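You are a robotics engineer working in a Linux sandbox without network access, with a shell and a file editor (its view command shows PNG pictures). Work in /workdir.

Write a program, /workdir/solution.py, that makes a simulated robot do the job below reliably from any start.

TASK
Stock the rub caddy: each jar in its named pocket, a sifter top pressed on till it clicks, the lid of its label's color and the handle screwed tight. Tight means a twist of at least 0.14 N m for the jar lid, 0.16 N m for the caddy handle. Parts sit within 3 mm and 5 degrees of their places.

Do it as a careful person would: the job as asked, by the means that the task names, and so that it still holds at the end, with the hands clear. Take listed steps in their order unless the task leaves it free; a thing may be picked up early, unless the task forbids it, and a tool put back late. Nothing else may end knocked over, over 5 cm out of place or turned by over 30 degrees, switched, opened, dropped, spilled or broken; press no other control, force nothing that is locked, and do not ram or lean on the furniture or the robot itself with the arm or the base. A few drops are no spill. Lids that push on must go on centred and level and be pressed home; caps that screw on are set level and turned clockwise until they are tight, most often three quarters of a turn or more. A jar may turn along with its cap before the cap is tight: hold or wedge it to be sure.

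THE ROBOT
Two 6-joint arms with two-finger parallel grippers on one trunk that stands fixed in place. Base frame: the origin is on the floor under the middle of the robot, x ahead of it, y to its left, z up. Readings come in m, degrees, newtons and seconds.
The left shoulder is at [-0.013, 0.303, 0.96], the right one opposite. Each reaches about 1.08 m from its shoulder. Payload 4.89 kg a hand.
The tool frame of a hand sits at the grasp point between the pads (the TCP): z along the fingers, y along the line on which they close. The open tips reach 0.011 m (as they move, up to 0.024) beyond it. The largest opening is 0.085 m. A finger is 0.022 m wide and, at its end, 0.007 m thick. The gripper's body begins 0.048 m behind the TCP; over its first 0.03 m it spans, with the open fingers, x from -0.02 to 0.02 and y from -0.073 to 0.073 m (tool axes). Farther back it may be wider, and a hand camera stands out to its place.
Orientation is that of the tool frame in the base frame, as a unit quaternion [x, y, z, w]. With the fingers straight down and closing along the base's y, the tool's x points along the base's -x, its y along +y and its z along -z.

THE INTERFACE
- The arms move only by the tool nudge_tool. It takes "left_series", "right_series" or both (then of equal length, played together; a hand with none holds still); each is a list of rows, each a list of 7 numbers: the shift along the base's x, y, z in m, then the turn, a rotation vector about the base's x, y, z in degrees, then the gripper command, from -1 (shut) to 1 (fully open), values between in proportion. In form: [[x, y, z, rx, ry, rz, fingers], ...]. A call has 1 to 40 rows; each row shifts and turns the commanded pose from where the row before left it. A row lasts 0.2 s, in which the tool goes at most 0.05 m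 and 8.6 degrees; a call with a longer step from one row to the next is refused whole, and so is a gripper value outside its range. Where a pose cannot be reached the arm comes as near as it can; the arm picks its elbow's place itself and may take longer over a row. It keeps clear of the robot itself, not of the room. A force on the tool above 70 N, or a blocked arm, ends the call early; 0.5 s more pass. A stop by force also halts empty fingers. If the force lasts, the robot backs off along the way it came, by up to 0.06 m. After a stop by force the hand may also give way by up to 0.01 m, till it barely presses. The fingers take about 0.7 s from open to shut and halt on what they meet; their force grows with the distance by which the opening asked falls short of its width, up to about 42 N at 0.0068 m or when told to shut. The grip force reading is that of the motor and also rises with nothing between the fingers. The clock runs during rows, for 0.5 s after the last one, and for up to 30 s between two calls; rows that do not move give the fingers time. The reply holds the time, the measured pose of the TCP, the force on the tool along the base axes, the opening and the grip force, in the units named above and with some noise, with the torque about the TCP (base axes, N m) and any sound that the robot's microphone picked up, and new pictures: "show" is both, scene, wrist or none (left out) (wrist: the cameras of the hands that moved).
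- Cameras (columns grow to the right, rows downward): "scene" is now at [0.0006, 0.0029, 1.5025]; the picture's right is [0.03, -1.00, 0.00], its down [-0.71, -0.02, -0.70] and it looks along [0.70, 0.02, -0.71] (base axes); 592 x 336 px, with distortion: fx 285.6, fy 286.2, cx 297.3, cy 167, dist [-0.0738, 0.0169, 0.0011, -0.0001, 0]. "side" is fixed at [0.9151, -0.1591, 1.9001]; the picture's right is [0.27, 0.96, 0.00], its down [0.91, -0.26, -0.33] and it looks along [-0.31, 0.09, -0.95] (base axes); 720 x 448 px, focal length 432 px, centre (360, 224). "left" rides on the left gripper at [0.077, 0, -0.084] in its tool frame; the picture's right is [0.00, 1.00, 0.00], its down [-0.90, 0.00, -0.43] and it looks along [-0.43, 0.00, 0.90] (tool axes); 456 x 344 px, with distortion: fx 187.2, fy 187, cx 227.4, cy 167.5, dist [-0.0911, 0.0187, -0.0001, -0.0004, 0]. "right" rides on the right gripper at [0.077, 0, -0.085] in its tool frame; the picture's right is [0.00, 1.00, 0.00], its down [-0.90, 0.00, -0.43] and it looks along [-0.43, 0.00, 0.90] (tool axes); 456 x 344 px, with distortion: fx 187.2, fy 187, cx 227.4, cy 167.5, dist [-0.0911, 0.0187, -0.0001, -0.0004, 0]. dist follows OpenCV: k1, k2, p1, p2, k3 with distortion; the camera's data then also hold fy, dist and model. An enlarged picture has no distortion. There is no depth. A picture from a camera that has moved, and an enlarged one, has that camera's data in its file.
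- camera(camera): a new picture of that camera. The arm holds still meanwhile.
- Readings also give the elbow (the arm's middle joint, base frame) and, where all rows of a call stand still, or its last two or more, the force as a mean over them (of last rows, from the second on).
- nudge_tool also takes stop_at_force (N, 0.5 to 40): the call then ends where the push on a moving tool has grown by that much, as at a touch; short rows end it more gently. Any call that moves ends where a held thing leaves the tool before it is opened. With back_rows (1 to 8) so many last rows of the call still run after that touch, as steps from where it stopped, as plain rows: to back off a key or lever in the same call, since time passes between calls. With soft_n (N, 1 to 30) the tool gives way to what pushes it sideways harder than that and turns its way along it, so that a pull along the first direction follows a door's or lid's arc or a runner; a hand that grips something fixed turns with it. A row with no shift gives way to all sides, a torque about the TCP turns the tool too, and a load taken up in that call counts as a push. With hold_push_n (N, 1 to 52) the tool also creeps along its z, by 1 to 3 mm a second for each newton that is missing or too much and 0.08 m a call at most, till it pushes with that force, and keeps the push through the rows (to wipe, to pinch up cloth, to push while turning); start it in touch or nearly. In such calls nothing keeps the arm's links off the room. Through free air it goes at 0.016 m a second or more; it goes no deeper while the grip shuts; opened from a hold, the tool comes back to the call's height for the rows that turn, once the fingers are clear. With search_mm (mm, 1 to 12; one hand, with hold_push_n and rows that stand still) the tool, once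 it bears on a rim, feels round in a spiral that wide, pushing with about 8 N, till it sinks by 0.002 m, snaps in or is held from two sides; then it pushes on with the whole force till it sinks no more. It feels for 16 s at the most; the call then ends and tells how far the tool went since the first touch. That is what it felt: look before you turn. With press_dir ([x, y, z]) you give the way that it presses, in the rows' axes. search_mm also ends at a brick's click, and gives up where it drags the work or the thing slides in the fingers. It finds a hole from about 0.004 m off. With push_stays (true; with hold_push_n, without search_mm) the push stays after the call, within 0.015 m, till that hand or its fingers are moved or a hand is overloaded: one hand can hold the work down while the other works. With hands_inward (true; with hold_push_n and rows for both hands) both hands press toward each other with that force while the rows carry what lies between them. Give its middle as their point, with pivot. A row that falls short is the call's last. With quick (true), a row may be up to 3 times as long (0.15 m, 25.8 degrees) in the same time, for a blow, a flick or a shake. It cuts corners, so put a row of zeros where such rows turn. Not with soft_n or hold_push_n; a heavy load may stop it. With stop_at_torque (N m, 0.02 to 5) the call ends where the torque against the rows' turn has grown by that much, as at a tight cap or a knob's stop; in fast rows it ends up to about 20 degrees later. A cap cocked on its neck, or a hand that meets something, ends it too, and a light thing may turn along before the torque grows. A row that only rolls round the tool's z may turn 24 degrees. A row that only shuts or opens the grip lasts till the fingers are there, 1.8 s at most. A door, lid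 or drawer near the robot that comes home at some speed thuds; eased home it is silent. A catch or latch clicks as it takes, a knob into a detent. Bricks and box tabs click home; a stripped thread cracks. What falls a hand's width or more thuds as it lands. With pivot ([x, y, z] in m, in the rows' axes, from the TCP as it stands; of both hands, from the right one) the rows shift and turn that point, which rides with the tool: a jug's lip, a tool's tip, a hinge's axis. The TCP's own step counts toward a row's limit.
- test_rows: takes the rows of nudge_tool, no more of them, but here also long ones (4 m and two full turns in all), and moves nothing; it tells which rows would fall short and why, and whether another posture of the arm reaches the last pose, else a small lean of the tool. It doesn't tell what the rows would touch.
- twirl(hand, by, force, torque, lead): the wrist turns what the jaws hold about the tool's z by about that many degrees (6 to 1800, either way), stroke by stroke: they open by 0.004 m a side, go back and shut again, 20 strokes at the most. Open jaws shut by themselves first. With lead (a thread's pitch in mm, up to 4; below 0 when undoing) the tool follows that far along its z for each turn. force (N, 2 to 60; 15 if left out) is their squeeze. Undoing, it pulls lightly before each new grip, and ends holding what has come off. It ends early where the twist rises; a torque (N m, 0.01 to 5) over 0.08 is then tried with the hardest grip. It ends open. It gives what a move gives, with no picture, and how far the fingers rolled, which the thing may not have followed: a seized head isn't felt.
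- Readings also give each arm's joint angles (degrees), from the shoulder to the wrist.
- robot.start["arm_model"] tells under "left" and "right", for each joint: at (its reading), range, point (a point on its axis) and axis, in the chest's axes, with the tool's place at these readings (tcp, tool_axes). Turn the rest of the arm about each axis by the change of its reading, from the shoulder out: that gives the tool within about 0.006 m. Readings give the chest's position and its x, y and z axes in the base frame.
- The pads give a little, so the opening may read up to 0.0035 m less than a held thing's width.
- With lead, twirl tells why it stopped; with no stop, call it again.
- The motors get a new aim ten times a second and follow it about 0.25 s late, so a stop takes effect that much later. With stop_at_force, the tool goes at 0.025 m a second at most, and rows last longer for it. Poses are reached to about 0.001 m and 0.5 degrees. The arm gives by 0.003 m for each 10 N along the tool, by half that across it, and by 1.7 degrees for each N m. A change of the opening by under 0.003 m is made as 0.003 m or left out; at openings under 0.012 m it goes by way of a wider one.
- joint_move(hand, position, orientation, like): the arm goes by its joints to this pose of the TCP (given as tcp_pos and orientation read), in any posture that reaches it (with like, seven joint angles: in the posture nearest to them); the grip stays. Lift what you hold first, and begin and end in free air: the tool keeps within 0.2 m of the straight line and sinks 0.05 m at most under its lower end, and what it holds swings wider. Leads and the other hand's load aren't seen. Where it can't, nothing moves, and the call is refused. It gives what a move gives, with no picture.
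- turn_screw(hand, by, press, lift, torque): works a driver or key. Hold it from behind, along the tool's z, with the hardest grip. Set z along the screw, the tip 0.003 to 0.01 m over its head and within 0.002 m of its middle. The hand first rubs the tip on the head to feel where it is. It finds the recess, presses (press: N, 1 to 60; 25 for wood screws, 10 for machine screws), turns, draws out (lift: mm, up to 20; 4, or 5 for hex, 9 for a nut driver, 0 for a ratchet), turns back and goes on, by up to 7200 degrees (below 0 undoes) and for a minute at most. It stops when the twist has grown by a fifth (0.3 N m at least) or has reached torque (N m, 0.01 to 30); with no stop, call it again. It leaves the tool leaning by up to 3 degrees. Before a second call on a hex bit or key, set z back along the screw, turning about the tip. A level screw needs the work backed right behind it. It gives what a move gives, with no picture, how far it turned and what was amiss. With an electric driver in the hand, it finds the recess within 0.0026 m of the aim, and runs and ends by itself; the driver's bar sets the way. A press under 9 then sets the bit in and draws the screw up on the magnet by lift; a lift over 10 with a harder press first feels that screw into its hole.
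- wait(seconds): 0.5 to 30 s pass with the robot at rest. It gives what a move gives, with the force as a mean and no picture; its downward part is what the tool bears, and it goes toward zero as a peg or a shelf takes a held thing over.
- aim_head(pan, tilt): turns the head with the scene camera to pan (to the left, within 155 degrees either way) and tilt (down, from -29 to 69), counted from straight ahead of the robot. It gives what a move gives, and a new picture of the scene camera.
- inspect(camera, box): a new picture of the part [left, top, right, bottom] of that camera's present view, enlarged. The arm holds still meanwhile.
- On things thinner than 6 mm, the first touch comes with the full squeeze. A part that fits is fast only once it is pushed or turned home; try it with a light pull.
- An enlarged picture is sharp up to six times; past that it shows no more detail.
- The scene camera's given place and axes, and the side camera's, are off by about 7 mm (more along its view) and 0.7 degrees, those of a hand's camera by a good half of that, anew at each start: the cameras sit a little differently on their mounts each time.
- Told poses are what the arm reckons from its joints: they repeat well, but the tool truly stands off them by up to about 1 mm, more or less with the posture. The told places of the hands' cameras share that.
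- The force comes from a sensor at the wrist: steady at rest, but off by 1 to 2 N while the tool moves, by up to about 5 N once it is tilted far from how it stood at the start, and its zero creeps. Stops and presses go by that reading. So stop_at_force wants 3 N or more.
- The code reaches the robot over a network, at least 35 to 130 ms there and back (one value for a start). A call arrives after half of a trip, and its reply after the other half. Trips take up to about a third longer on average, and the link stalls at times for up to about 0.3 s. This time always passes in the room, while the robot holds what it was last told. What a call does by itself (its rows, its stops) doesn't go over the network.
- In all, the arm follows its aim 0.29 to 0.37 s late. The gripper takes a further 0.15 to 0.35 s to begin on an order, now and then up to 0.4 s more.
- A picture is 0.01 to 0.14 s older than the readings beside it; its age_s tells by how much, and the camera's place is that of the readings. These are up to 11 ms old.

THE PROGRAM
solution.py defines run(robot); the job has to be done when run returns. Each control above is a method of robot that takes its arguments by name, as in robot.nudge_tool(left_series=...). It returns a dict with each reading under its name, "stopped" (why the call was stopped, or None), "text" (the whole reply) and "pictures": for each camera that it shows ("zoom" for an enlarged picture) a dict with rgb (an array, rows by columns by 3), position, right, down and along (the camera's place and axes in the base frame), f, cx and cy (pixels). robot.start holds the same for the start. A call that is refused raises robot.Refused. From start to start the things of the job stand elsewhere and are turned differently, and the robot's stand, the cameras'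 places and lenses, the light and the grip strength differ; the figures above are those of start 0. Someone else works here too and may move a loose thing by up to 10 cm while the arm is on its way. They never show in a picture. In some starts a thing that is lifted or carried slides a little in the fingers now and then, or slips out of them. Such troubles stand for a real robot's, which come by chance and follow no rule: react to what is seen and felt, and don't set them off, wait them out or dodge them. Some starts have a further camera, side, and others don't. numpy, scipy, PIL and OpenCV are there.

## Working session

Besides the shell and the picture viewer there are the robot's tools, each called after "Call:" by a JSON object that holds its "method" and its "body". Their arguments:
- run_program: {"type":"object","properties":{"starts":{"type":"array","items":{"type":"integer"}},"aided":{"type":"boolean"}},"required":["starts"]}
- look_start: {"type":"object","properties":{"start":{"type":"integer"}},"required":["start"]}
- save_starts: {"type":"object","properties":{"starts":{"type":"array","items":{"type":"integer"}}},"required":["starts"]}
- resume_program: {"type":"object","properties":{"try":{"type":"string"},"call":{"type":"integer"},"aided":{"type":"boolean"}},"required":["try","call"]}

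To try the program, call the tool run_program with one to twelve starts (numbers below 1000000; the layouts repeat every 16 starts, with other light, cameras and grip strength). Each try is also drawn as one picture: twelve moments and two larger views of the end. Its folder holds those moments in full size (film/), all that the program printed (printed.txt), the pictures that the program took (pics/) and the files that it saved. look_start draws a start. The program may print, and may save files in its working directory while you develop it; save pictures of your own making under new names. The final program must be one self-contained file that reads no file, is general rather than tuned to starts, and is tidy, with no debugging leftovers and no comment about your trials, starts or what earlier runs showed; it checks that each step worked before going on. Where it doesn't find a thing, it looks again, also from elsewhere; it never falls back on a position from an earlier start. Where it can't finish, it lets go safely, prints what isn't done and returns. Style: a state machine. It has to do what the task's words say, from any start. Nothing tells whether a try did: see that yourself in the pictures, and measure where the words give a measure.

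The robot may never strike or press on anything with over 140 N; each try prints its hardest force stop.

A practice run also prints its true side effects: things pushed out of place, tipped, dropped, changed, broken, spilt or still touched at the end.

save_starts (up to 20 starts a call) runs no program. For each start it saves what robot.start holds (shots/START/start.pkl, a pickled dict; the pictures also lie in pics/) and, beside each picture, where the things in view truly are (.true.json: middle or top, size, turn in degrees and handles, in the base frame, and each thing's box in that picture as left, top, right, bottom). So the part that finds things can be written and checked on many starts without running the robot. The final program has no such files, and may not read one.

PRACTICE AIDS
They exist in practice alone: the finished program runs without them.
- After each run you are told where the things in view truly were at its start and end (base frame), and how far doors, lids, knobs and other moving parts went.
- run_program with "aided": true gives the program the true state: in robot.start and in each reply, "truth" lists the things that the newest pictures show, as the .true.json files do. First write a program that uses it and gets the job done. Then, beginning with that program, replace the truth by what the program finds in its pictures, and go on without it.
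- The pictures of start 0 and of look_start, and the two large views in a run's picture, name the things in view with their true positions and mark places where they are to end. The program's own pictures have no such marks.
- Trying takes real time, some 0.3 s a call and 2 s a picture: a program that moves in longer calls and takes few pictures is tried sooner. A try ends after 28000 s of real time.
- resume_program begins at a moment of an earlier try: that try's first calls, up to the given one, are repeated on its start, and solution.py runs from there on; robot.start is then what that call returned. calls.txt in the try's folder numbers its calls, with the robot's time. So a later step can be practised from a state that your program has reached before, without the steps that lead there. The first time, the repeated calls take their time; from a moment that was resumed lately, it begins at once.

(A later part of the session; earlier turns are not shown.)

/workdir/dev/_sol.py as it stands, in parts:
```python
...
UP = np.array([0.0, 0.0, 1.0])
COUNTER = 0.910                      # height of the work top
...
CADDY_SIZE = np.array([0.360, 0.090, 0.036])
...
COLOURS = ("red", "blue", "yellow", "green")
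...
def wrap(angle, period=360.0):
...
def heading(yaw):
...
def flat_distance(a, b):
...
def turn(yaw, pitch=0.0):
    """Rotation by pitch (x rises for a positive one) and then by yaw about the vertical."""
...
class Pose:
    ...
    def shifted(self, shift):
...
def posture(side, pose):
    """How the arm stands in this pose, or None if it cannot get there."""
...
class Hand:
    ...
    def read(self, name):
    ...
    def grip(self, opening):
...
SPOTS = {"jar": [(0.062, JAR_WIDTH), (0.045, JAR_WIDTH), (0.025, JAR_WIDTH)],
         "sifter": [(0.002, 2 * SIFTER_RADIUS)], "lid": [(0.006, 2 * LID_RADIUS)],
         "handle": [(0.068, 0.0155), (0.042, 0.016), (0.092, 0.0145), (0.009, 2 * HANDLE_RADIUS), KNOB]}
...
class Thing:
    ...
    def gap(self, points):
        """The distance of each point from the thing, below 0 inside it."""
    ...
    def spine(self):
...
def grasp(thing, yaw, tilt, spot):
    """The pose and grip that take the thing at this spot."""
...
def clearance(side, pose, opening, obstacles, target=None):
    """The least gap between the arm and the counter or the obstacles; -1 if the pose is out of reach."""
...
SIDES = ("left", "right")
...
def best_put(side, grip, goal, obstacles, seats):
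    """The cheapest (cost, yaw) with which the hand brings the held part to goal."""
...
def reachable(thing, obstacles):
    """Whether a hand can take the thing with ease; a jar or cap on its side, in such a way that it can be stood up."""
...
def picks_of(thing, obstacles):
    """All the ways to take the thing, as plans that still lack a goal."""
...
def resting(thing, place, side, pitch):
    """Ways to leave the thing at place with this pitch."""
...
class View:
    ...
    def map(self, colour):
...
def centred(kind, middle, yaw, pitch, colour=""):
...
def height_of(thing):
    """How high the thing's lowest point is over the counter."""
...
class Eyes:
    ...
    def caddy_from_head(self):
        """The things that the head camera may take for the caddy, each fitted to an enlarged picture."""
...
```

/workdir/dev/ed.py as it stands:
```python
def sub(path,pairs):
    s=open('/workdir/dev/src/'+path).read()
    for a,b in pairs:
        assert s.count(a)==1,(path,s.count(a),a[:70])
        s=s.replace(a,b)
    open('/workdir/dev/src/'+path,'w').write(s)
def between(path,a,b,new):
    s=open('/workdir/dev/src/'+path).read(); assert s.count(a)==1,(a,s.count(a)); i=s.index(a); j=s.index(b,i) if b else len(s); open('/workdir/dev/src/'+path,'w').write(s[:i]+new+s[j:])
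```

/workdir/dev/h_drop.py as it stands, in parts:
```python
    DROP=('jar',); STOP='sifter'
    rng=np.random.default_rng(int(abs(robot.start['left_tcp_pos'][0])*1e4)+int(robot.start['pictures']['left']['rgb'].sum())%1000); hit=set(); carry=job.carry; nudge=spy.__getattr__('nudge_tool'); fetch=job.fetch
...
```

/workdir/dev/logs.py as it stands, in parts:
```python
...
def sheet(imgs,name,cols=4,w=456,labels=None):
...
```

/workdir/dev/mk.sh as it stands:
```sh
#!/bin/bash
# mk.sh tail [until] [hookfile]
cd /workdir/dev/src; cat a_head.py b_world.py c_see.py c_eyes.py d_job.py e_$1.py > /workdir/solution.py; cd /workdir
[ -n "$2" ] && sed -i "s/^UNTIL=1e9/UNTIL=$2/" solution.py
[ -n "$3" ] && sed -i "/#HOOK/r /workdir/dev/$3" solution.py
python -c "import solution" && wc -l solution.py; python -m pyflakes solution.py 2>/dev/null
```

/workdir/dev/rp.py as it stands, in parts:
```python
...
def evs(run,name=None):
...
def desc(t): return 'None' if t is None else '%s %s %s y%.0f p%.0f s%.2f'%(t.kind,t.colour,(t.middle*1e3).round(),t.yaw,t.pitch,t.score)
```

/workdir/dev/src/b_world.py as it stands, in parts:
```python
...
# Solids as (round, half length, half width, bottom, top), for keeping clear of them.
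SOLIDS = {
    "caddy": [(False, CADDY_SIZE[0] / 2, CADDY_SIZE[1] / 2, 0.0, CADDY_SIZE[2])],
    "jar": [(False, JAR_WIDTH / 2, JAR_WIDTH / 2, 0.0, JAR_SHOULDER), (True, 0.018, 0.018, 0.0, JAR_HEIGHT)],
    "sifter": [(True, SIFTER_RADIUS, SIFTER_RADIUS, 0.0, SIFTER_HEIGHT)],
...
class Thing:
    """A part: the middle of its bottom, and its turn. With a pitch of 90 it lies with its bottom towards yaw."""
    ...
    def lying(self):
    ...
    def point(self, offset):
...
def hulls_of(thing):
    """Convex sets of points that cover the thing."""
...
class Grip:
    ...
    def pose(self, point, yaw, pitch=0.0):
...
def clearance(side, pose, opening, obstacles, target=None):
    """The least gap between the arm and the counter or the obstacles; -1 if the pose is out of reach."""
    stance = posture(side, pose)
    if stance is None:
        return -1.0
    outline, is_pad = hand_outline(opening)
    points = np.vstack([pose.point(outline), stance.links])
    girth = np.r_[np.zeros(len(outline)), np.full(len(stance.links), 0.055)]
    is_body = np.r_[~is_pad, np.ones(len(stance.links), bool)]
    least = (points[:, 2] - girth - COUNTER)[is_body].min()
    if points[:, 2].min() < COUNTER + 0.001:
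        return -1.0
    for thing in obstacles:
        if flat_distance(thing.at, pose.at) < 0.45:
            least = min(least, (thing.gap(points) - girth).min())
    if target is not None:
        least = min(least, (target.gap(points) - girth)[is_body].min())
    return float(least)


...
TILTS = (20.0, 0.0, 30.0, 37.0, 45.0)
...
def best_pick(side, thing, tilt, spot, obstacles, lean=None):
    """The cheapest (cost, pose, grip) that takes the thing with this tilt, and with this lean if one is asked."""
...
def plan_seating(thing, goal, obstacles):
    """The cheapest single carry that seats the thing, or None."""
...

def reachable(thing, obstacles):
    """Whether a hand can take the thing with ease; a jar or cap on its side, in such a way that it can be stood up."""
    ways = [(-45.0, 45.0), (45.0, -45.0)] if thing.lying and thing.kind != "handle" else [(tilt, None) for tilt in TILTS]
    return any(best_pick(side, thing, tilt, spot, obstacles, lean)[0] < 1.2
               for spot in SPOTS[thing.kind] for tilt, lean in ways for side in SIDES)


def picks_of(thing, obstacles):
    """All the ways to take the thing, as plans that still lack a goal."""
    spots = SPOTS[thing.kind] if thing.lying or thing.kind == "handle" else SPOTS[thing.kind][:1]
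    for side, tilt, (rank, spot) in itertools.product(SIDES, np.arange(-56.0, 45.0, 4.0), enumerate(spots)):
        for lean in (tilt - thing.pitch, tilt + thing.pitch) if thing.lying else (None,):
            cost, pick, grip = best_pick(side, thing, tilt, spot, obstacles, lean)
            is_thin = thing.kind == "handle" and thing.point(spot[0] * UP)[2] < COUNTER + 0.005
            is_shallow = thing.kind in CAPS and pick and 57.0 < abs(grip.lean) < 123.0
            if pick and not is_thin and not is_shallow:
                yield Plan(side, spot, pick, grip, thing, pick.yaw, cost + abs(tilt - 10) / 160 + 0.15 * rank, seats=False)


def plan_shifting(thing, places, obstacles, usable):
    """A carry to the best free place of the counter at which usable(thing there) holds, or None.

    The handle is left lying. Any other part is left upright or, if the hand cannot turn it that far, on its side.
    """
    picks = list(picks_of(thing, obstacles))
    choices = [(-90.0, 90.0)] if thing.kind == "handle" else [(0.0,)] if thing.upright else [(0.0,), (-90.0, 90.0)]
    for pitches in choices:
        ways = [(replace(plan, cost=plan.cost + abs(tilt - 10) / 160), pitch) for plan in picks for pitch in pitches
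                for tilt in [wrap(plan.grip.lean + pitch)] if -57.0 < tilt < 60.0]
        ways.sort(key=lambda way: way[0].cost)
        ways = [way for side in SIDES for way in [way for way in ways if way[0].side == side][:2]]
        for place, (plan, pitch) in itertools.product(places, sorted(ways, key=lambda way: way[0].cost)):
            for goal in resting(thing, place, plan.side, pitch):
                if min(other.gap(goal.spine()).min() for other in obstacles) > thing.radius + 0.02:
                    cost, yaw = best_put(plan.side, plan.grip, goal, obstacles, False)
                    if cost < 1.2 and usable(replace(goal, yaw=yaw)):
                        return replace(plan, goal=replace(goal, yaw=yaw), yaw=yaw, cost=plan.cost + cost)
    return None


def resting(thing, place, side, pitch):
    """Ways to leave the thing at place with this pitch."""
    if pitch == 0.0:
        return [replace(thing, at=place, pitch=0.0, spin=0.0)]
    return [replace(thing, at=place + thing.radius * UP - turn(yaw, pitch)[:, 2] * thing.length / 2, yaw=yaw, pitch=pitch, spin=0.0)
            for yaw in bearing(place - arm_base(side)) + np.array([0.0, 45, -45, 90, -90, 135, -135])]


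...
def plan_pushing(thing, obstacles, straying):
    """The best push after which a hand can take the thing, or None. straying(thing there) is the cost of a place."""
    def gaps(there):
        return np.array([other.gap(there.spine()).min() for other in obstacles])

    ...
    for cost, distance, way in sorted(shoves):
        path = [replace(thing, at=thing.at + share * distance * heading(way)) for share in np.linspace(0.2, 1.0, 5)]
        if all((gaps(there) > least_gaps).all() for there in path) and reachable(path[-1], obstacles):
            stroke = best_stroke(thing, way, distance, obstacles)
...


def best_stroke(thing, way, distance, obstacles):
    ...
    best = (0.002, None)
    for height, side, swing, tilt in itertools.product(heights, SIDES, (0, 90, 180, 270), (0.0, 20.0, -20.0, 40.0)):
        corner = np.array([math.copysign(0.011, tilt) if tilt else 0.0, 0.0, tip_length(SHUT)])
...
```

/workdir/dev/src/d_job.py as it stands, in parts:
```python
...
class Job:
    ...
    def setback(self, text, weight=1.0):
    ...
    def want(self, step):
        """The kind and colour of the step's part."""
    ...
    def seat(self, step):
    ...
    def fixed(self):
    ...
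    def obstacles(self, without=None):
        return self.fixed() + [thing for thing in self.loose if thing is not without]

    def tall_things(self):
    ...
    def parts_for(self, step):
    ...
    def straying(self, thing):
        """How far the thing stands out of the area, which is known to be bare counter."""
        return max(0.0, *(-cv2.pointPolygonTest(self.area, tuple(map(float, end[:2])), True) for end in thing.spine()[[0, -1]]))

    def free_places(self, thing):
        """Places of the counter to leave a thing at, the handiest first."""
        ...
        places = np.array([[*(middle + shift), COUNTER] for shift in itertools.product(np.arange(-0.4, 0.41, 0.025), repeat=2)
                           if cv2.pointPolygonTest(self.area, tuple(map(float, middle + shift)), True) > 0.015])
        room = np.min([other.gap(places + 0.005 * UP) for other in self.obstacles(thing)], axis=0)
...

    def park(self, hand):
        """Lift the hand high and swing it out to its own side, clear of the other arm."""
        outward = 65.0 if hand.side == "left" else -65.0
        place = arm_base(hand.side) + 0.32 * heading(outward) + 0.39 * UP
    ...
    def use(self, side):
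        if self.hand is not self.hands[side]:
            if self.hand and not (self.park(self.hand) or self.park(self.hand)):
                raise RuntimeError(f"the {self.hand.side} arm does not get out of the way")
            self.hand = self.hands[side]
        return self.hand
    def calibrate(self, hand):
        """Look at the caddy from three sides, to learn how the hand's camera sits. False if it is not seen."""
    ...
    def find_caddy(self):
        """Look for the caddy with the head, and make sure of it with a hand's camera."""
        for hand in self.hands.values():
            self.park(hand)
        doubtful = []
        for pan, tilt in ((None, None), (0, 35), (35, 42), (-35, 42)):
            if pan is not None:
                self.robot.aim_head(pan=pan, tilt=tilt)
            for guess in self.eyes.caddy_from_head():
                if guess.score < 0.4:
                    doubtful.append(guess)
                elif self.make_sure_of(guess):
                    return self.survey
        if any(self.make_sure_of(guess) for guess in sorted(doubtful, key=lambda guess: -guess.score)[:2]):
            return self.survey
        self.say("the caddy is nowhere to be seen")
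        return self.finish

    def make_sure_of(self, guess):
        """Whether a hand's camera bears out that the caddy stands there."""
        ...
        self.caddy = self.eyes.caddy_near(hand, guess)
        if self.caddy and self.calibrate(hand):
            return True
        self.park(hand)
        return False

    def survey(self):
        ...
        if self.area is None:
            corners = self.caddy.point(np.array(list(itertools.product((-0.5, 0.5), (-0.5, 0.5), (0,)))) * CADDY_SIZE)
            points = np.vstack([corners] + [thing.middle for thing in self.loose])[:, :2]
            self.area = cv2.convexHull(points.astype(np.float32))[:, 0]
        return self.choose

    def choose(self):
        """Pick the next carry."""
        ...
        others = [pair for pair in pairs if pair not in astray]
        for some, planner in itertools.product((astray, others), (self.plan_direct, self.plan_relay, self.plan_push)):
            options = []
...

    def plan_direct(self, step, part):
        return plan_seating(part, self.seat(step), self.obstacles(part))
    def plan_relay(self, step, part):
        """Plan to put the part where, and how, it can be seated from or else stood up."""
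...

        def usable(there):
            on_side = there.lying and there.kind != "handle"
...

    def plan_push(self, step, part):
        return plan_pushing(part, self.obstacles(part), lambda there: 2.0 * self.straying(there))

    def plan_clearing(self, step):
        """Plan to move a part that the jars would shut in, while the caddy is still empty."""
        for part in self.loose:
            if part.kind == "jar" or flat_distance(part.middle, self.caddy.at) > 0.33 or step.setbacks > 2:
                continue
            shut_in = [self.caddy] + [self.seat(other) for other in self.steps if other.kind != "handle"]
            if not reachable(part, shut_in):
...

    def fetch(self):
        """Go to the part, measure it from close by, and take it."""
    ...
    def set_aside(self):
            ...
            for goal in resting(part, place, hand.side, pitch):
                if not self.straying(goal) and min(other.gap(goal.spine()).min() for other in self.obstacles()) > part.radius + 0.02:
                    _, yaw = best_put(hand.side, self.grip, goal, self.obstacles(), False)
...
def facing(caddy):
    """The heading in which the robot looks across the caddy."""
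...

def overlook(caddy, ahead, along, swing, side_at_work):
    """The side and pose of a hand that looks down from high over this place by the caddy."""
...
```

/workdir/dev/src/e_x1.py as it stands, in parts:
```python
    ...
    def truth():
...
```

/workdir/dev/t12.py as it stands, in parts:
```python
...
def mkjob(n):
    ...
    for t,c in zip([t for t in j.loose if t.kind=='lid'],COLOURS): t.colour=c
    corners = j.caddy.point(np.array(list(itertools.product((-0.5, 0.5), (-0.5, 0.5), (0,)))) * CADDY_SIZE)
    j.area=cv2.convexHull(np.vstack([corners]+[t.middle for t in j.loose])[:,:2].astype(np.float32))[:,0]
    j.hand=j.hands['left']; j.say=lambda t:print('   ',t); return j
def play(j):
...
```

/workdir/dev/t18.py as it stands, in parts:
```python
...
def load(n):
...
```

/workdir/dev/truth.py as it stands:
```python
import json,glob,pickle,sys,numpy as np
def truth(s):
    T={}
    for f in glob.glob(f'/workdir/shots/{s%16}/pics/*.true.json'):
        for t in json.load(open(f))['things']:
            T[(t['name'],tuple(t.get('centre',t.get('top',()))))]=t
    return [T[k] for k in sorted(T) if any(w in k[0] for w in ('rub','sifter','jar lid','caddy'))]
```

```bash
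cd /workdir; ls runs/034_start344/film; grep -n "^31[0-4] \|^35[3-5] " runs/034_start344/calls.txt | cut -c1-300; cd dev; python - <<'E'
from rp import *
import os
ims=[];lab=[]
for d in evs('034_start344','any_gone'):
    last=d
v=last['views'][-1]; print(last['n'],last['call']); ims.append((v.rgb*255).astype(np.uint8)); lab.append('hand')
for f in sorted(glob.glob('/workdir/runs/034_start344/film/*'))[-5:]:
    ims.append(cv2.imread(f)[...,::-1]); lab.append(os.path.basename(f))
sheet(ims,'a',3,600,lab)
for t in last['truth']:
    if 'centre' in t and not any(k in t['name'] for k in('sifter','jar lid')): print(t['name'],t['centre'],t.get('size'))
E
```

```text
00_0s.png
01_15s.png
02_39s.png
03_62s.png
04_87s.png
05_121s.png
06_154s.png
07_192s.png
08_240s.png
09_297s.png
10_369s.png
11_437s.png
310:310 351.8 s inspect
311:311 358.8 s nudge_tool
312:312 358.9 s camera
313:313 360.7 s nudge_tool
314:314 363.9 s nudge_tool
353:353 395.2 s inspect
354:354 402.6 s nudge_tool
355:355 405.5 s nudge_toolTraceback (most recent call last):
  File "<stdin>", line 4, in <module>
  File "/workdir/dev/rp.py", line 21, in evs
    if name is None or pickle.load(open(f,'rb'))['name']==name: yield ev(run,int(f[-7:-4]))
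                       ~~~~~~~~~~~^^^^^^^^^^^^^^
EOFError: Ran out of input
```

View /workdir/view/a.png

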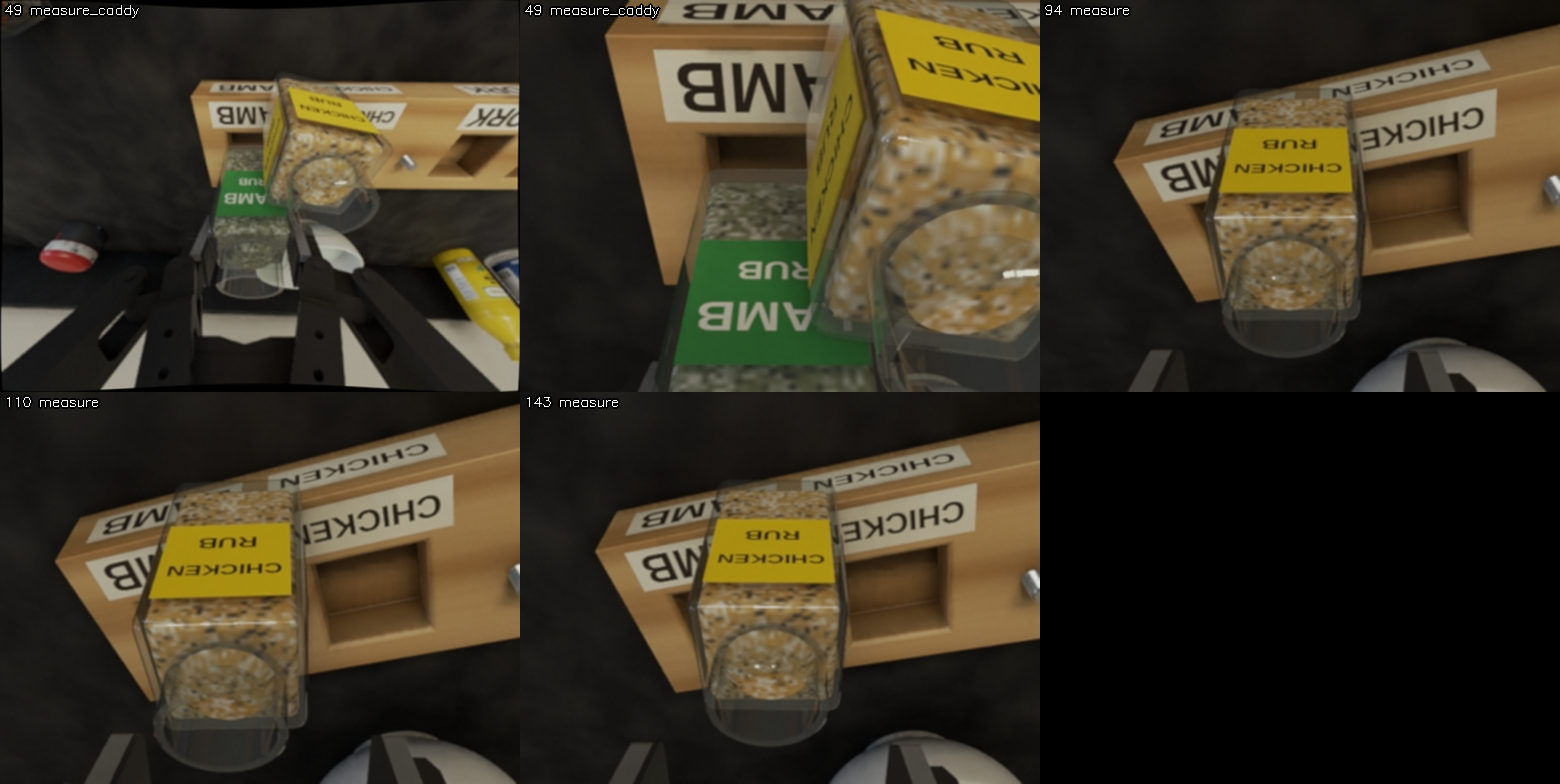

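```bash
cd /workdir/dev; find ../runs/034_start344 -name "e*.pkl" -size -1k -delete; python - <<'E'
from t12 import *
for n in range(16):
    T=truth(n); j=mkjob(n); f=facing(j.caddy); F=turn(f); o=[]
    seen=set()
    for g in glob.glob(f'/workdir/shots/{n}/pics/*.true.json'):
        import json; X=json.load(open(g)); X=X if isinstance(X,list) else X.get('things',X)
        for t in X:
            if 'centre' in t and not any(k in t['name'] for k in('sifter','jar lid','rub','handle','drawer','cloth','dial')) and t['name'] not in seen:
                seen.add(t['name']); l=(np.array(t['centre'])-j.caddy.at)@F
                if abs(l[1])<.62: o.append('%s %s'%(t['name'][:10],(l*1e3).round().astype(int)))
    print(n,'f%.0f'%f,'deepest part %.0f'%max(((t.middle-j.caddy.at)@F)[0]*1e3 for t in j.loose),'; '.join(sorted(o)))
E
python - <<'E'
import cv2,glob,numpy as np
fs=sorted(glob.glob('/workdir/runs/034_start344/film/*'))
a=cv2.imread(fs[-2]); b=cv2.imread(fs[-1]); print(a.shape)
cv2.imwrite('/workdir/view/a.png',np.hstack([a,b]))
E
```

```text
0 f0 deepest part 103 
1 f45 deepest part 106 
2 f0 deepest part 105 head of th [  -1 -580  143]
3 f4 deepest part -27 
4 f0 deepest part -23 
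5 f0 deepest part 103 
6 f-11 deepest part 26 
7 f-48 deepest part 56 
8 f44 deepest part 40 lid [221 406 227]
9 f43 deepest part 31 
10 f6 deepest part 50 
11 f-3 deepest part -47 
12 f-1 deepest part -74 
13 f9 deepest part 105 
14 f-37 deepest part -100 
15 f14 deepest part -107 
(400, 640, 3)
```

View /workdir/view/a.png

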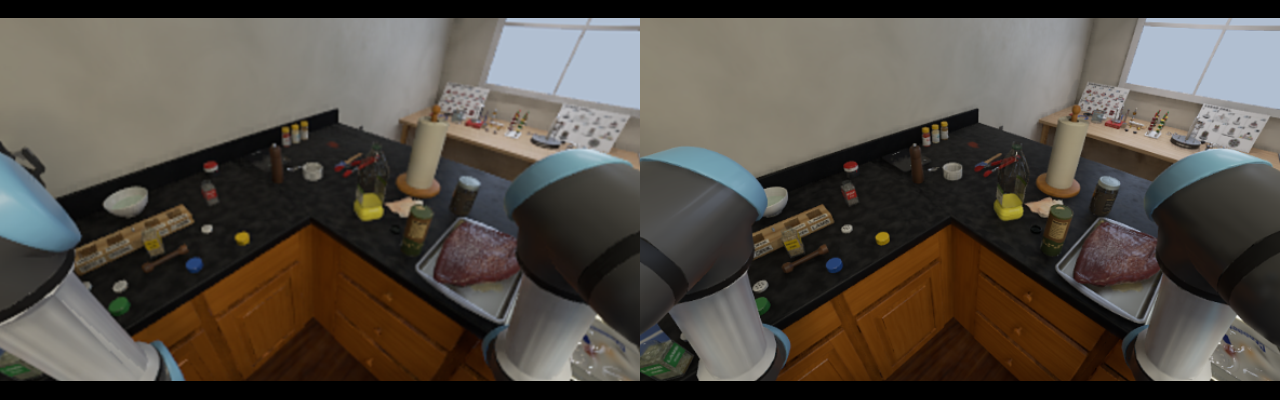

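```bash
cd /workdir/dev; grep -h "caddy_from_head" ../runs/034_start{337,344,350}/out.txt | cut -c1-200; python - <<'E'
from ed import *
sub('b_world.py',[
("""SOLIDS = {
""","""SOLIDS = {
    "wall": [(False, 0.1, 1.0, 0.0, 1.0)],
"""),
("        if flat_distance(thing.at, pose.at) < 0.45:\n","        if thing.kind == \"wall\" or flat_distance(thing.at, pose.at) < 0.45:\n"),
("(0.0, 20.0, -20.0, 40.0)):","(0.0, 20.0, -20.0, 40.0, -40.0)):"),
])
sub('d_job.py',[
("""        return self.fixed() + [thing for thing in self.loose if thing is not without]
""","""        return self.fixed() + [wall_behind(self.caddy)] + [thing for thing in self.loose if thing is not without]
"""),
("""            shut_in = [self.caddy] + [""","""            shut_in = [self.caddy, wall_behind(self.caddy)] + ["""),
("""def overlook(""",'''def wall_behind(caddy):
    """Stands for the wall and what is kept along it: the arms stay out of all that lies 0.23 m or more behind the caddy."""
    return Thing("wall", caddy.at + 0.33 * heading(facing(caddy)), facing(caddy))


def overlook('''),
])
between('d_job.py',"        for some, planner in itertools.product((astray, others)","    def plan_direct(",'''        if self.plan_carry(astray) or any(self.plan_unseating(*pair) for pair in astray) or self.plan_carry(others):
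            return self.push if isinstance(self.plan, Push) else self.fetch
        self.step = pairs[0][0]
        self.setback("the hands cannot get at it", 3.5)
        return self.survey

    def plan_carry(self, pairs):
        """Plan the cheapest way to get on with one of these (step, part). False if there is none."""
        for planner in (self.plan_direct, self.plan_relay, self.plan_push):
            options = []
            for step, part in pairs:
                if step.kind == "sifter" and options and step is not options[0][2]:
                    break
                plan = planner(step, part)
                if plan:
                    options.append((plan.cost + 0.4 * (self.hand.side != plan.side) + step.setbacks, len(options), step, part, plan))
            if options:
                self.step, self.part, self.plan = min(options)[2:]
                return True
        return False

''')
sub('d_job.py',[
("""    def plan_clearing(self""",'''    def plan_unseating(self, step, part):
        """Plan to take a jar that shuts the part in out of its pocket again."""
        for other in sorted((other for other in self.steps if other.done), key=lambda other: flat_distance(self.seat(other).at, part.middle)):
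            other.done, jar = False, self.seat(other)
            plan = (self.plan_relay(step, part) or self.plan_push(step, part)) and self.plan_relay(other, jar)
            if plan:
                self.loose.append(jar)
                self.step, self.part, self.plan = other, jar, plan
                self.setback("it is in the way, taking it out again")
                return True
            other.done = True
        return False

    def plan_clearing(self'''),
])
E
cat > t23.py <<'E'
from t22 import *
def case(n,colour,mid,yaw,spin,done):
    j=mkjob(n); j.eyes.tag_words=np.eye(4)[::1 if n!=99 else -1]; j.eyes.jar_words={c:np.eye(4)[i] for i,c in enumerate(COLOURS)}
    for s in j.steps[:4]:
        if j.want(s)[1] in done: j.loose.remove(j.parts_for(s)[0]); s.done=True
    j.loose=[t for t in j.loose if (t.kind,t.colour)!=('jar',colour)]
    t=centred('jar',np.array([*mid,COUNTER]),yaw,90.,colour); t.spin=spin; t.at=t.at-height_of(t)*UP; j.loose.append(t)
    j.plan_clearing=lambda s:False
    for k in range(12):
        t0=time.time(); s=j.choose()
        if j.step.kind!='jar' or s in(j.finish,j.survey): print('end',s.__name__); break
        p=j.plan; j.hand=j.hands[p.side]
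        if s==j.push: d=p.end.at-p.start.at; d*=1-.004/np.linalg.norm(d); j.part.at=j.part.at+d; print('push',d*1e3,p.side,p.start.yaw,p.start.tilt); continue
        j.loose.remove(j.part); print(j.part.colour,p.side,'pick y%.0f t%.0f'%(p.pick.yaw,p.pick.tilt),'seat' if p.seats else 'to '+desc(p.goal),'%.1fs'%(time.time()-t0))
        if p.seats: j.step.done=True
        else: j.loose.append(p.goal)
if __name__=='__main__':
    case(0,'green',(.998,-.041),185,0,['blue'])
    case(8,'blue',(.555,.865),-144,45,[])
E
python t23.py; cp /tmp/new.txt /tmp/old.txt; python t12.py $(seq 0 15) > /tmp/new.txt; diff <(cut -d' ' -f1,3- /tmp/old.txt) <(cut -d' ' -f1,3- /tmp/new.txt) && echo same
```

```text
  e001 c6 caddy_from_head 2.2s: caddy  [628. 523. 910.] y315 p0.0 r0 s0.35 err [ 42.6 -65.2   0. ] dy 0.4 tilt 0 | caddy  [ 856. -348.  910.] y334 p0.0 r0 s0.11 err [ 271.5 -936.     0. ] dy 18.7 tilt
  e002 c9 caddy_from_head 1.4s: caddy  [567. 589. 910.] y315 p0.0 r0 s0.67 err [-18.4   0.6   0. ] dy -0.0 tilt 0
  e001 c6 caddy_from_head 2.6s: caddy  [671. 573. 910.] y314 p0.0 r0 s0.33 err [ 52.7 -42.1   0. ] dy -0.5 tilt 0 | caddy  [689. 413. 910.] y265 p0.0 r0 s0.09 err [  71.  -201.8    0. ] dy 41.3 tilt 0
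  e002 c9 caddy_from_head 1.3s: caddy  [630. 627. 910.] y314 p0.0 r0 s0.65 err [11.9 12.4  0. ] dy 0.1 tilt 0
  e001 c5 caddy_from_head 1.8s: caddy  [ 662. -582.  910.] y233 p0.0 r0 s0.46 err [-6.9 -0.2  0. ] dy 0.3 tilt 0 | caddy  [ 775. -430.  910.] y233 p0.0 r0 s0.41 err [106.3 152.3   0. ] dy 0.4 tilt 0
yellow right pick y-11 t20 seat 1.3s
red left pick y338 t45 seat 1.4s
    the jar of pocket LAMB: the hands cannot get at it
end survey
blue left pick y36 t8 to jar blue [540. 544. 932.] y-30 p-90 s0.00 0.4s
blue left pick y-30 t-32 to jar blue [565. 519. 958.] y30 p0 s0.00 0.4s
yellow left pick y-19 t20 seat 0.1s
blue left pick y30 t20 seat 0.1s
red left pick y42 t20 seat 0.1s
green left pick y286 t20 seat 0.0s
end fetch
same
```

```bash
cd /workdir/dev; python - <<'E'
from ed import *
sub('d_job.py',[
("""    def park(self, hand):""","""    def park(self, hand, swing=65.0):"""),
("""        outward = 65.0 if hand.side == "left" else -65.0""","""        outward = swing if hand.side == "left" else -swing"""),
("""            if self.hand and not (self.park(self.hand) or self.park(self.hand)):
                raise RuntimeError(f"the {self.hand.side} arm does not get out of the way")
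""","""            other = self.hands[SIDES[1 - SIDES.index(side)]]
            if not (self.park(other) or self.park(other)):
                raise RuntimeError(f"the {other.side} arm does not get out of the way")
"""),
])
between('d_job.py','''        for hand in self.hands.values():
            self.park(hand)
        doubtful''','        if any(self.make_sure_of(guess) for guess in sorted','''        doubtful = []
        for swing, pan, tilt in ((0, None, None), (0, 0, 35), (0, 35, 42), (0, -35, 42), (65, 0, 35)):
            self.hand = None
            for hand in self.hands.values():
                self.park(hand, swing)
            if pan is not None:
                self.robot.aim_head(pan=pan, tilt=tilt)
            for guess in self.eyes.caddy_from_head():
                if guess.score < 0.4:
                    doubtful.append(guess)
                elif self.make_sure_of(guess):
                    return self.survey
''')
sub('d_job.py',[("""        if self.caddy and self.calibrate(hand):
            return True
        self.park(hand)
        return False
""","""        return self.caddy is not None and self.calibrate(hand)
""")])
E
python - <<'E'
from t23 import *
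j=mkjob(0); j.loose=[t for t in j.loose if t.kind!='jar' and t.at[0]<.95]
t=centred('jar',np.array([.998,-.041,COUNTER]),185,90.,'green'); t.at=t.at-height_of(t)*UP
ob=j.obstacles()
for side in SIDES:
  for yaw in (5,185):
    for tilt in (-56,-44,-32,-20,20,32,44,56):
      o=[]
      for spot in SPOTS['jar']:
        pose,g=grasp(t,yaw,tilt,spot); P=posture(side,pose)
        o.append('%5.1f'%(clearance(side,pose,.055,ob,t)*1e3) if P else '  -  ')
      if any(x!='  -  ' for x in o): print(side,yaw,tilt,o, posture(side,pose.shifted(.015*UP)) is not None)
print(len(list(picks_of(t,ob))))
E
```

```text
left 5 44 ['  -  ', '  -  ', '  0.8'] True
left 5 56 ['-1000.0', '-1000.0', '-1000.0'] True
left 185 -56 [' -3.0', ' -3.0', ' -7.6'] True
left 185 -44 ['  -  ', '  -  ', '  1.3'] True
right 5 32 ['  -  ', ' 17.1', '  9.1'] True
right 5 44 ['-11.7', '-10.7', '  0.8'] True
right 5 56 ['-1000.0', '-1000.0', '-1000.0'] True
right 185 -44 ['  9.2', ' 11.8', '  1.3'] True
right 185 -32 ['  -  ', ' 19.8', '  9.1'] True
22
```

```bash
cd /workdir/dev; python - <<'E'
from t23 import *
j=mkjob(0); j.eyes.tag_words=np.eye(4); j.eyes.jar_words={c:np.eye(4)[i] for i,c in enumerate(COLOURS)}
j.loose=[t for t in j.loose if (t.kind,t.colour)!=('jar','green')]
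t=centred('jar',np.array([.998,-.041,COUNTER]),185,90.,'green'); t.at=t.at-height_of(t)*UP; j.loose.append(t)
print(len(list(picks_of(t,j.obstacles(t)))), [desc(x) for x in j.loose if x.at[0]>.94])
j.loose=[x for x in j.loose if x is t or x.at[0]<.95]
print(len(list(picks_of(t,j.obstacles(t)))))
p=j.plan_relay(j.steps[3],t); print(p and (p.side,p.pick,desc(p.goal)))
E
```

```text
20 ['sifter  [994. -15. 914.] y0 p0 s0.00', 'jar green [998. -41. 932.] y185 p90 s0.00']
20
None
```

```bash
cd /workdir/dev; python - <<'E'
from t23 import *
j=mkjob(0); j.eyes.tag_words=np.eye(4); j.eyes.jar_words={c:np.eye(4)[i] for i,c in enumerate(COLOURS)}
j.loose=[t for t in j.loose if (t.kind,t.colour)!=('jar','green') and t.at[0]<.95]
t=centred('jar',np.array([.998,-.041,COUNTER]),185,90.,'green'); t.at=t.at-height_of(t)*UP; j.loose.append(t)
ob=j.obstacles(t); P=sorted(picks_of(t,ob),key=lambda p:p.cost)
for p in P[:6]: print(p.side,p.pick.yaw,p.pick.tilt,p.spot,p.grip.lean,round(p.cost,2))
pl=j.free_places(t); print(len(pl),np.round(np.array(pl)[:,:2]*1e3).astype(int).tolist())
import collections; C=collections.Counter()
p=P[0]
for place in pl:
    for g in resting(t,place,p.side,-90.):
        if min(o.gap(g.spine()).min() for o in ob)<=t.radius+.02: C['crowded']+=1; continue
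        c,y=best_put(p.side,p.grip,g,ob,False)
        if c>=1.2: C['put']+=1; continue
        if j.straying(g): C['stray']+=1; continue
        C['ok' if reachable(g,ob) else 'unreach']+=1
print(C)
E
```

```text
right 365.0 32.0 (0.045, 0.044) 122.0 0.4
right 365.0 28.0 (0.025, 0.044) 118.0 0.53
right 365.0 36.0 (0.062, 0.044) 126.0 0.71
right 365.0 32.0 (0.025, 0.044) 122.0 0.84
right 365.0 36.0 (0.045, 0.044) 126.0 0.86
right 365.0 36.0 (0.025, 0.044) 126.0 1.13
3 [[786, -92], [786, -117], [761, -92]]
Counter({'crowded': 21})
```

```bash
cd /workdir/dev; python - <<'E'
from ed import *
sub('b_world.py',[
("""                if min(other.gap(goal.spine()).min() for other in obstacles) > thing.radius + 0.02:
""","""                if stands_free(goal, obstacles):
"""),
("""def resting(thing""",'''def stands_free(thing, obstacles):
    """Whether there is a finger's room all round the thing."""
    corners, core = np.vstack(hulls_of(thing)), thing.spine()[1:-1]
    return all(min(other.gap(corners).min(), other.gap(core).min() - thing.radius) > 0.016 for other in obstacles)


def resting(thing'''),
])
sub('d_job.py',[
("for end in thing.spine()[[0, -1]]))","for end in thing.spine()[[1, -2]]))"),
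("""if not self.straying(goal) and min(other.gap(goal.spine()).min() for other in self.obstacles()) > part.radius + 0.02:""","""if not self.straying(goal) and stands_free(goal, self.obstacles()):"""),
("""            corners = self.caddy.point(np.array(list(itertools.product((-0.5, 0.5), (-0.5, 0.5), (0,)))) * CADDY_SIZE)
            points = np.vstack([corners] + [thing.middle for thing in self.loose])[:, :2]
            self.area = cv2.convexHull(points.astype(np.float32))[:, 0]
""","""            self.area = footprint([self.caddy] + self.loose)
"""),
("""def wall_behind(""",'''def footprint(things):
    """The convex outline of the piece of the counter that the things stand on."""
    return cv2.convexHull(np.vstack([hull for thing in things for hull in hulls_of(thing)])[:, :2].astype(np.float32))[:, 0]


def wall_behind('''),
("tuple(map(float, middle + shift)), True) > 0.015])","tuple(map(float, middle + shift)), True) > 0.022])"),
])
E
python - <<'E'
import re
s=open('/workdir/dev/t12.py').read()
i=s.index("    corners = j.caddy"); k=s.index("    j.hand=j.hands['left']")
open('/workdir/dev/t12.py','w').write(s[:i]+"    j.area=footprint([j.caddy]+j.loose)\n"+s[k:])
E
sed -i 's/    j.plan_clearing=lambda s:False/    j.plan_clearing=lambda s:False\n    if n==0: [t for t in j.loose if t.kind=="sifter" and t.at[0]>.95][0].at=np.array([.783,-.092,COUNTER])/' t23.py
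python t23.py; cp /tmp/new.txt /tmp/old.txt; python t12.py $(seq 0 15) > /tmp/new.txt; diff <(cut -d' ' -f1,3- /tmp/old.txt) <(cut -d' ' -f1,3- /tmp/new.txt) && echo same
```

```text
    the jar of pocket PORK: it is in the way, taking it out again
blue right pick y0 t16 to jar blue [753.  70. 958.] y30 p0 s0.00 1.5s
yellow right pick y-11 t20 seat 1.0s
red right pick y338 t30 seat 1.4s
green right pick y365 t32 to jar green [ 678. -330.  932.] y-37 p-90 s0.00 0.4s
green right pick y-37 t-56 to jar green [ 728. -330.  958.] y0 p0 s0.00 1.0s
green right pick y0 t20 seat 0.2s
blue right pick y30 t20 seat 0.1s
end fetch
blue left pick y36 t8 to jar blue [426. 425. 932.] y1 p-90 s0.00 0.5s
blue left pick y1 t-48 to jar blue [426. 425. 958.] y60 p0 s0.00 0.4s
yellow left pick y-19 t20 seat 0.2s
blue left pick y330 t20 seat 0.2s
red left pick y42 t20 seat 0.1s
green left pick y286 t20 seat 0.1s
end fetch
5c5
< 4 Jl20:0.4 Jr20:0.2 Jr20:0.7 Jr20:0.7 Sr20:0.9 Sr20:1.0 Sl30:1.2 Sl20:1.1 Ll30:1.1 Lr20:0.8 Lr20:0.9 Lr30:1.1 MOVE-Hr98:0.6 Hr45:1.0
---
> 4 Jl20:0.4 Jr20:0.2 Jr20:0.7 Jr20:0.7 Sr20:0.9 Sr20:1.0 Sl30:1.2 Sl20:1.1 Ll30:1.1 Lr20:0.8 Lr20:0.9 Lr30:1.1 MOVE-Hr98:0.4 Hl45:2.0
```

```bash
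cd /workdir/dev; python - <<'E'
from ed import *
between('b_world.py','def plan_shifting(','def stands_free(','''def shiftings(picks, pitches, places, obstacles):
    """Plans that take a part in one of these ways and leave it at one of the places, with one of the pitches."""
    ways = [(replace(plan, cost=plan.cost + abs(tilt - 10) / 160), pitch) for plan in picks for pitch in pitches
            for tilt in [wrap(plan.grip.lean + pitch)] if -57.0 < tilt < 60.0]
    ways.sort(key=lambda way: way[0].cost)
    ways = [way for side in SIDES for way in [way for way in ways if way[0].side == side][:2]]
    for place, (plan, pitch) in itertools.product(places, sorted(ways, key=lambda way: way[0].cost)):
        for goal in resting(plan.goal, place, plan.side, pitch):
            cost, yaw = best_put(plan.side, plan.grip, goal, obstacles, False) if stands_free(goal, obstacles) else (math.inf, None)
            if cost < 1.2:
                yield replace(plan, goal=replace(goal, yaw=yaw), yaw=yaw, cost=plan.cost + cost)


def plan_shifting(thing, places, obstacles, cost_from):
    """A carry to a free place of the counter, or None. cost_from(thing there) is what it takes to go on from there.

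    The handle is left lying. Any other part is left upright or, if the hand cannot turn it that far, on its side.
    """
    picks = list(picks_of(thing, obstacles))
    for pitches in [(-90.0, 90.0)] if thing.kind == "handle" else [(0.0,)] if thing.upright else [(0.0,), (-90.0, 90.0)]:
        plans = (replace(plan, cost=plan.cost + cost_from(plan.goal)) for plan in shiftings(picks, pitches, places, obstacles))
        plans = list(itertools.islice((plan for plan in plans if plan.cost < math.inf), 6))
        if plans:
            return min(plans, key=lambda plan: plan.cost)
    return None


''')
between('b_world.py','def reachable(','def picks_of(','''def taking_cost(thing, obstacles):
    """The cost of an easy way to take the thing, infinite if there is none. A jar or cap on its side is to be stood up."""
    ways = [(-45.0, 45.0), (45.0, -45.0)] if thing.lying and thing.kind != "handle" else [(tilt, None) for tilt in TILTS]
    costs = (best_pick(side, thing, tilt, spot, obstacles, lean)[0] for spot in SPOTS[thing.kind] for tilt, lean in ways for side in SIDES)
    return next((cost for cost in costs if cost < 1.2), math.inf)


''')
sub('b_world.py',[("and reachable(path[-1], obstacles):","and taking_cost(path[-1], obstacles) < math.inf:")])
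between('d_job.py','        def usable(there):','    def plan_push(','''        def cost_from(there):
            if there.lying and there.kind != "handle":
                return taking_cost(there, obstacles)
            plan = plan_seating(there, seat, obstacles)
            return plan.cost if plan else math.inf

        return self.plan_moving(part, cost_from)

    def plan_moving(self, part, cost_from):
        return plan_shifting(part, self.free_places(part), self.obstacles(part), lambda there: math.inf if self.straying(there) else cost_from(there))

''')
between('d_job.py','        for part in self.loose:\n            if part.kind == "jar" or','    def fetch(','''        shut_in = [self.caddy, wall_behind(self.caddy)] + [self.seat(other) for other in self.steps if other.kind != "handle"]
        for part in self.loose:
            is_near = part.kind != "jar" and flat_distance(part.middle, self.caddy.at) < 0.33
            if is_near and step.setbacks <= 2 and taking_cost(part, shut_in) == math.inf:
                plan = self.plan_moving(part, lambda there: taking_cost(there, shut_in))
                if plan:
                    self.step, self.part, self.plan = step, part, plan
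                    return True
        return False

''')
E
grep -n "reachable" src/*.py; python t23.py;  python t12.py $(seq 0 15) > /tmp/new.txt; diff <(cut -d' ' -f1,3- /tmp/old.txt) <(cut -d' ' -f1,3- /tmp/new.txt); cut -d' ' -f1,2 /tmp/new.txt | tr '\n' ' '
```

```text
    the jar of pocket PORK: it is in the way, taking it out again
blue right pick y0 t16 to jar blue [728.  45. 958.] y30 p0 s0.00 2.5s
yellow right pick y-11 t20 seat 1.6s
red right pick y338 t30 seat 2.9s
green right pick y365 t32 to jar green [ 703. -330.  932.] y8 p-90 s0.00 0.8s
green right pick y8 t-44 to jar green [ 753. -330.  958.] y0 p0 s0.00 1.6s
green right pick y0 t20 seat 0.2s
blue right pick y30 t20 seat 0.1s
end fetch
blue left pick y36 t8 to jar blue [426. 425. 932.] y1 p-90 s0.00 0.9s
blue left pick y1 t-48 to jar blue [501. 575. 958.] y30 p0 s0.00 1.2s
blue left pick y30 t20 seat 0.2s
yellow left pick y-19 t20 seat 0.3s
red left pick y42 t20 seat 0.2s
green left pick y286 t20 seat 0.1s
end fetch
2,3c2,3
< 1 Jl20:0.1 Jl20:0.3 Jl20:0.5 Jl20:1.0 Sl20:0.9 Sl20:1.0 Sl20:1.1 Sl0:1.6 Ll20:0.8 Ll20:0.9 Ll20:1.1 Ll0:1.1 MOVE-Hl-82:0.5 Hl45:1.2
< 2 Jl20:0.2 Jr20:0.3 Jr20:0.7 Jr20:0.8 Sr30:1.2 Sl20:1.0 Sr20:1.0 Sr20:2.1 Lr20:0.8 Lr30:1.0 Ll20:0.8 Ll20:0.9 MOVE-Hr-74:0.8 Hl45:1.2
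---
> 1 Jl20:0.1 Jl20:0.3 Jl20:0.5 Jl20:1.0 Sl20:0.9 Sl20:1.0 Sl20:1.1 Sl0:1.6 Ll20:0.8 Ll20:0.9 Ll20:1.1 Ll0:1.1 MOVE-Hl-82:1.7 Hl45:0.9
> 2 Jl20:0.2 Jr20:0.3 Jr20:0.7 Jr20:0.8 Sr30:1.2 Sl20:1.0 Sr20:1.0 Sr20:2.1 Lr20:0.8 Lr30:1.0 Ll20:0.8 Ll20:0.9 MOVE-Hr-74:2.1 Hl45:1.2
5c5
< 4 Jl20:0.4 Jr20:0.2 Jr20:0.7 Jr20:0.7 Sr20:0.9 Sr20:1.0 Sl30:1.2 Sl20:1.1 Ll30:1.1 Lr20:0.8 Lr20:0.9 Lr30:1.1 MOVE-Hr98:0.6 Hr45:1.0
---
> 4 Jl20:0.4 Jr20:0.2 Jr20:0.7 Jr20:0.7 Sr20:0.9 Sr20:1.0 Sl30:1.2 Sl20:1.1 Ll30:1.1 Lr20:0.8 Lr20:0.9 Lr30:1.1 MOVE-Hr98:1.6 Hr45:1.0
7c7
< 6 Jl37:0.6 Jr20:0.3 Jr45:0.7 Jl45:0.5 Sl37:1.3 Sl45:1.4 Sr30:1.3 Sr20:1.4 Lr30:1.1 Lr30:1.3 Ll45:1.4 Ll45:1.6 MOVE-Hr98:0.7 Hr45:1.3
---
> 6 Jl37:0.6 Jr20:0.3 Jr45:0.7 Jl45:0.5 Sl37:1.3 Sl45:1.4 Sr30:1.3 Sr20:1.4 Lr30:1.1 Lr30:1.3 Ll45:1.4 Ll45:1.6 MOVE-Hr98:1.9 Hr45:1.3
10c10
< 9 Jl20:0.2 Jl20:0.2 Jl20:0.7 Jl0:0.9 Sl20:1.1 Sl20:1.1 Sl20:1.0 Sl20:1.0 Ll20:0.7 Ll20:0.8 Ll20:0.9 Ll20:1.2 MOVE-Hl98:0.4 Hl45:0.6
---
> 9 Jl20:0.2 Jl20:0.2 Jl20:0.7 Jl0:0.9 Sl20:1.1 Sl20:1.1 Sl20:1.0 Sl20:1.0 Ll20:0.7 Ll20:0.8 Ll20:0.9 Ll20:1.2 MOVE-Hl98:1.0 Hl45:0.6
16c16
< 15 Jl30:0.6 Jr20:0.2 Jr45:0.5 Jr45:0.7 Sr37:1.3 Sr30:1.1 Sr30:1.0 Sr30:1.0 Lr30:1.0 Lr30:1.1 Lr30:1.2 Ll20:1.1 MOVE-Hr98:1.1 Hr45:1.0
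---
> 15 Jl30:0.6 Jr20:0.2 Jr45:0.5 Jr45:0.7 Sr37:1.3 Sr30:1.1 Sr30:1.0 Sr30:1.0 Lr30:1.0 Lr30:1.1 Lr30:1.2 Ll20:1.1 MOVE-Hr98:2.1 Hr45:1.0
0 19s 1 22s 2 25s 3 14s 4 18s 5 19s 6 13s 7 17s 8 16s 9 21s 10 18s 11 12s 12 15s 13 17s 14 15s 15 16s 
```

```bash
cd /workdir/dev; sed -n '1p;6p' /tmp/new.txt; (timeout 550 python t22.py jar 0 70 > /tmp/a.txt 2>&1 &  timeout 550 python t22.py sifter 0 50 > /tmp/b.txt 2>&1; wait); cat /tmp/a.txt /tmp/b.txt | cut -c1-250
```

```text
0 19s MOVE-Sr32:0.5 Jr20:0.2 Jr20:0.2 Jr45:0.8 Jl45:0.8 Sl20:1.0 Sr20:1.0 Sr20:1.0 Sr20:1.0 Lr20:0.8 Lr20:0.8 Lr20:1.1 Ll30:1.1 Hr45:1.1
5 19s Jl20:0.2 Jr20:0.3 Jr20:0.7 Jr45:0.7 Sr30:1.2 Sr20:1.0 Sr20:1.4 Sl37:1.4 Ll20:0.9 Lr20:0.8 Lr20:0.8 Lr20:1.0 Hr45:1.4
jar 70 70 Counter({'p0': 34, '': 22, 'p90 p0': 13, 'p0 p0': 1}) [1.58 2.79 3.72]
37 False sifter  [950.  -6. 928.] y-157 p90 s7.00 loc [109.  44.] gap -22 [] 0s
48 False sifter  [ 963. -191.  915.] y10 p180 s7.00 loc [ 72. -91.] gap -22 [] 8s
sifter 48 50 Counter({'p90 p0': 27, '': 12, 'p0': 11}) [2.47 4.94 8.4 ]
```

```bash
cd /workdir/dev; sed "s/DROP=('jar',); STOP='sifter'/DROP=('sifter','lid','handle'); STOP=None/" h_drop.py > h_drop2.py; ./mk.sh dev 4000 h_drop2.py
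```

```text
2173 solution.py
```

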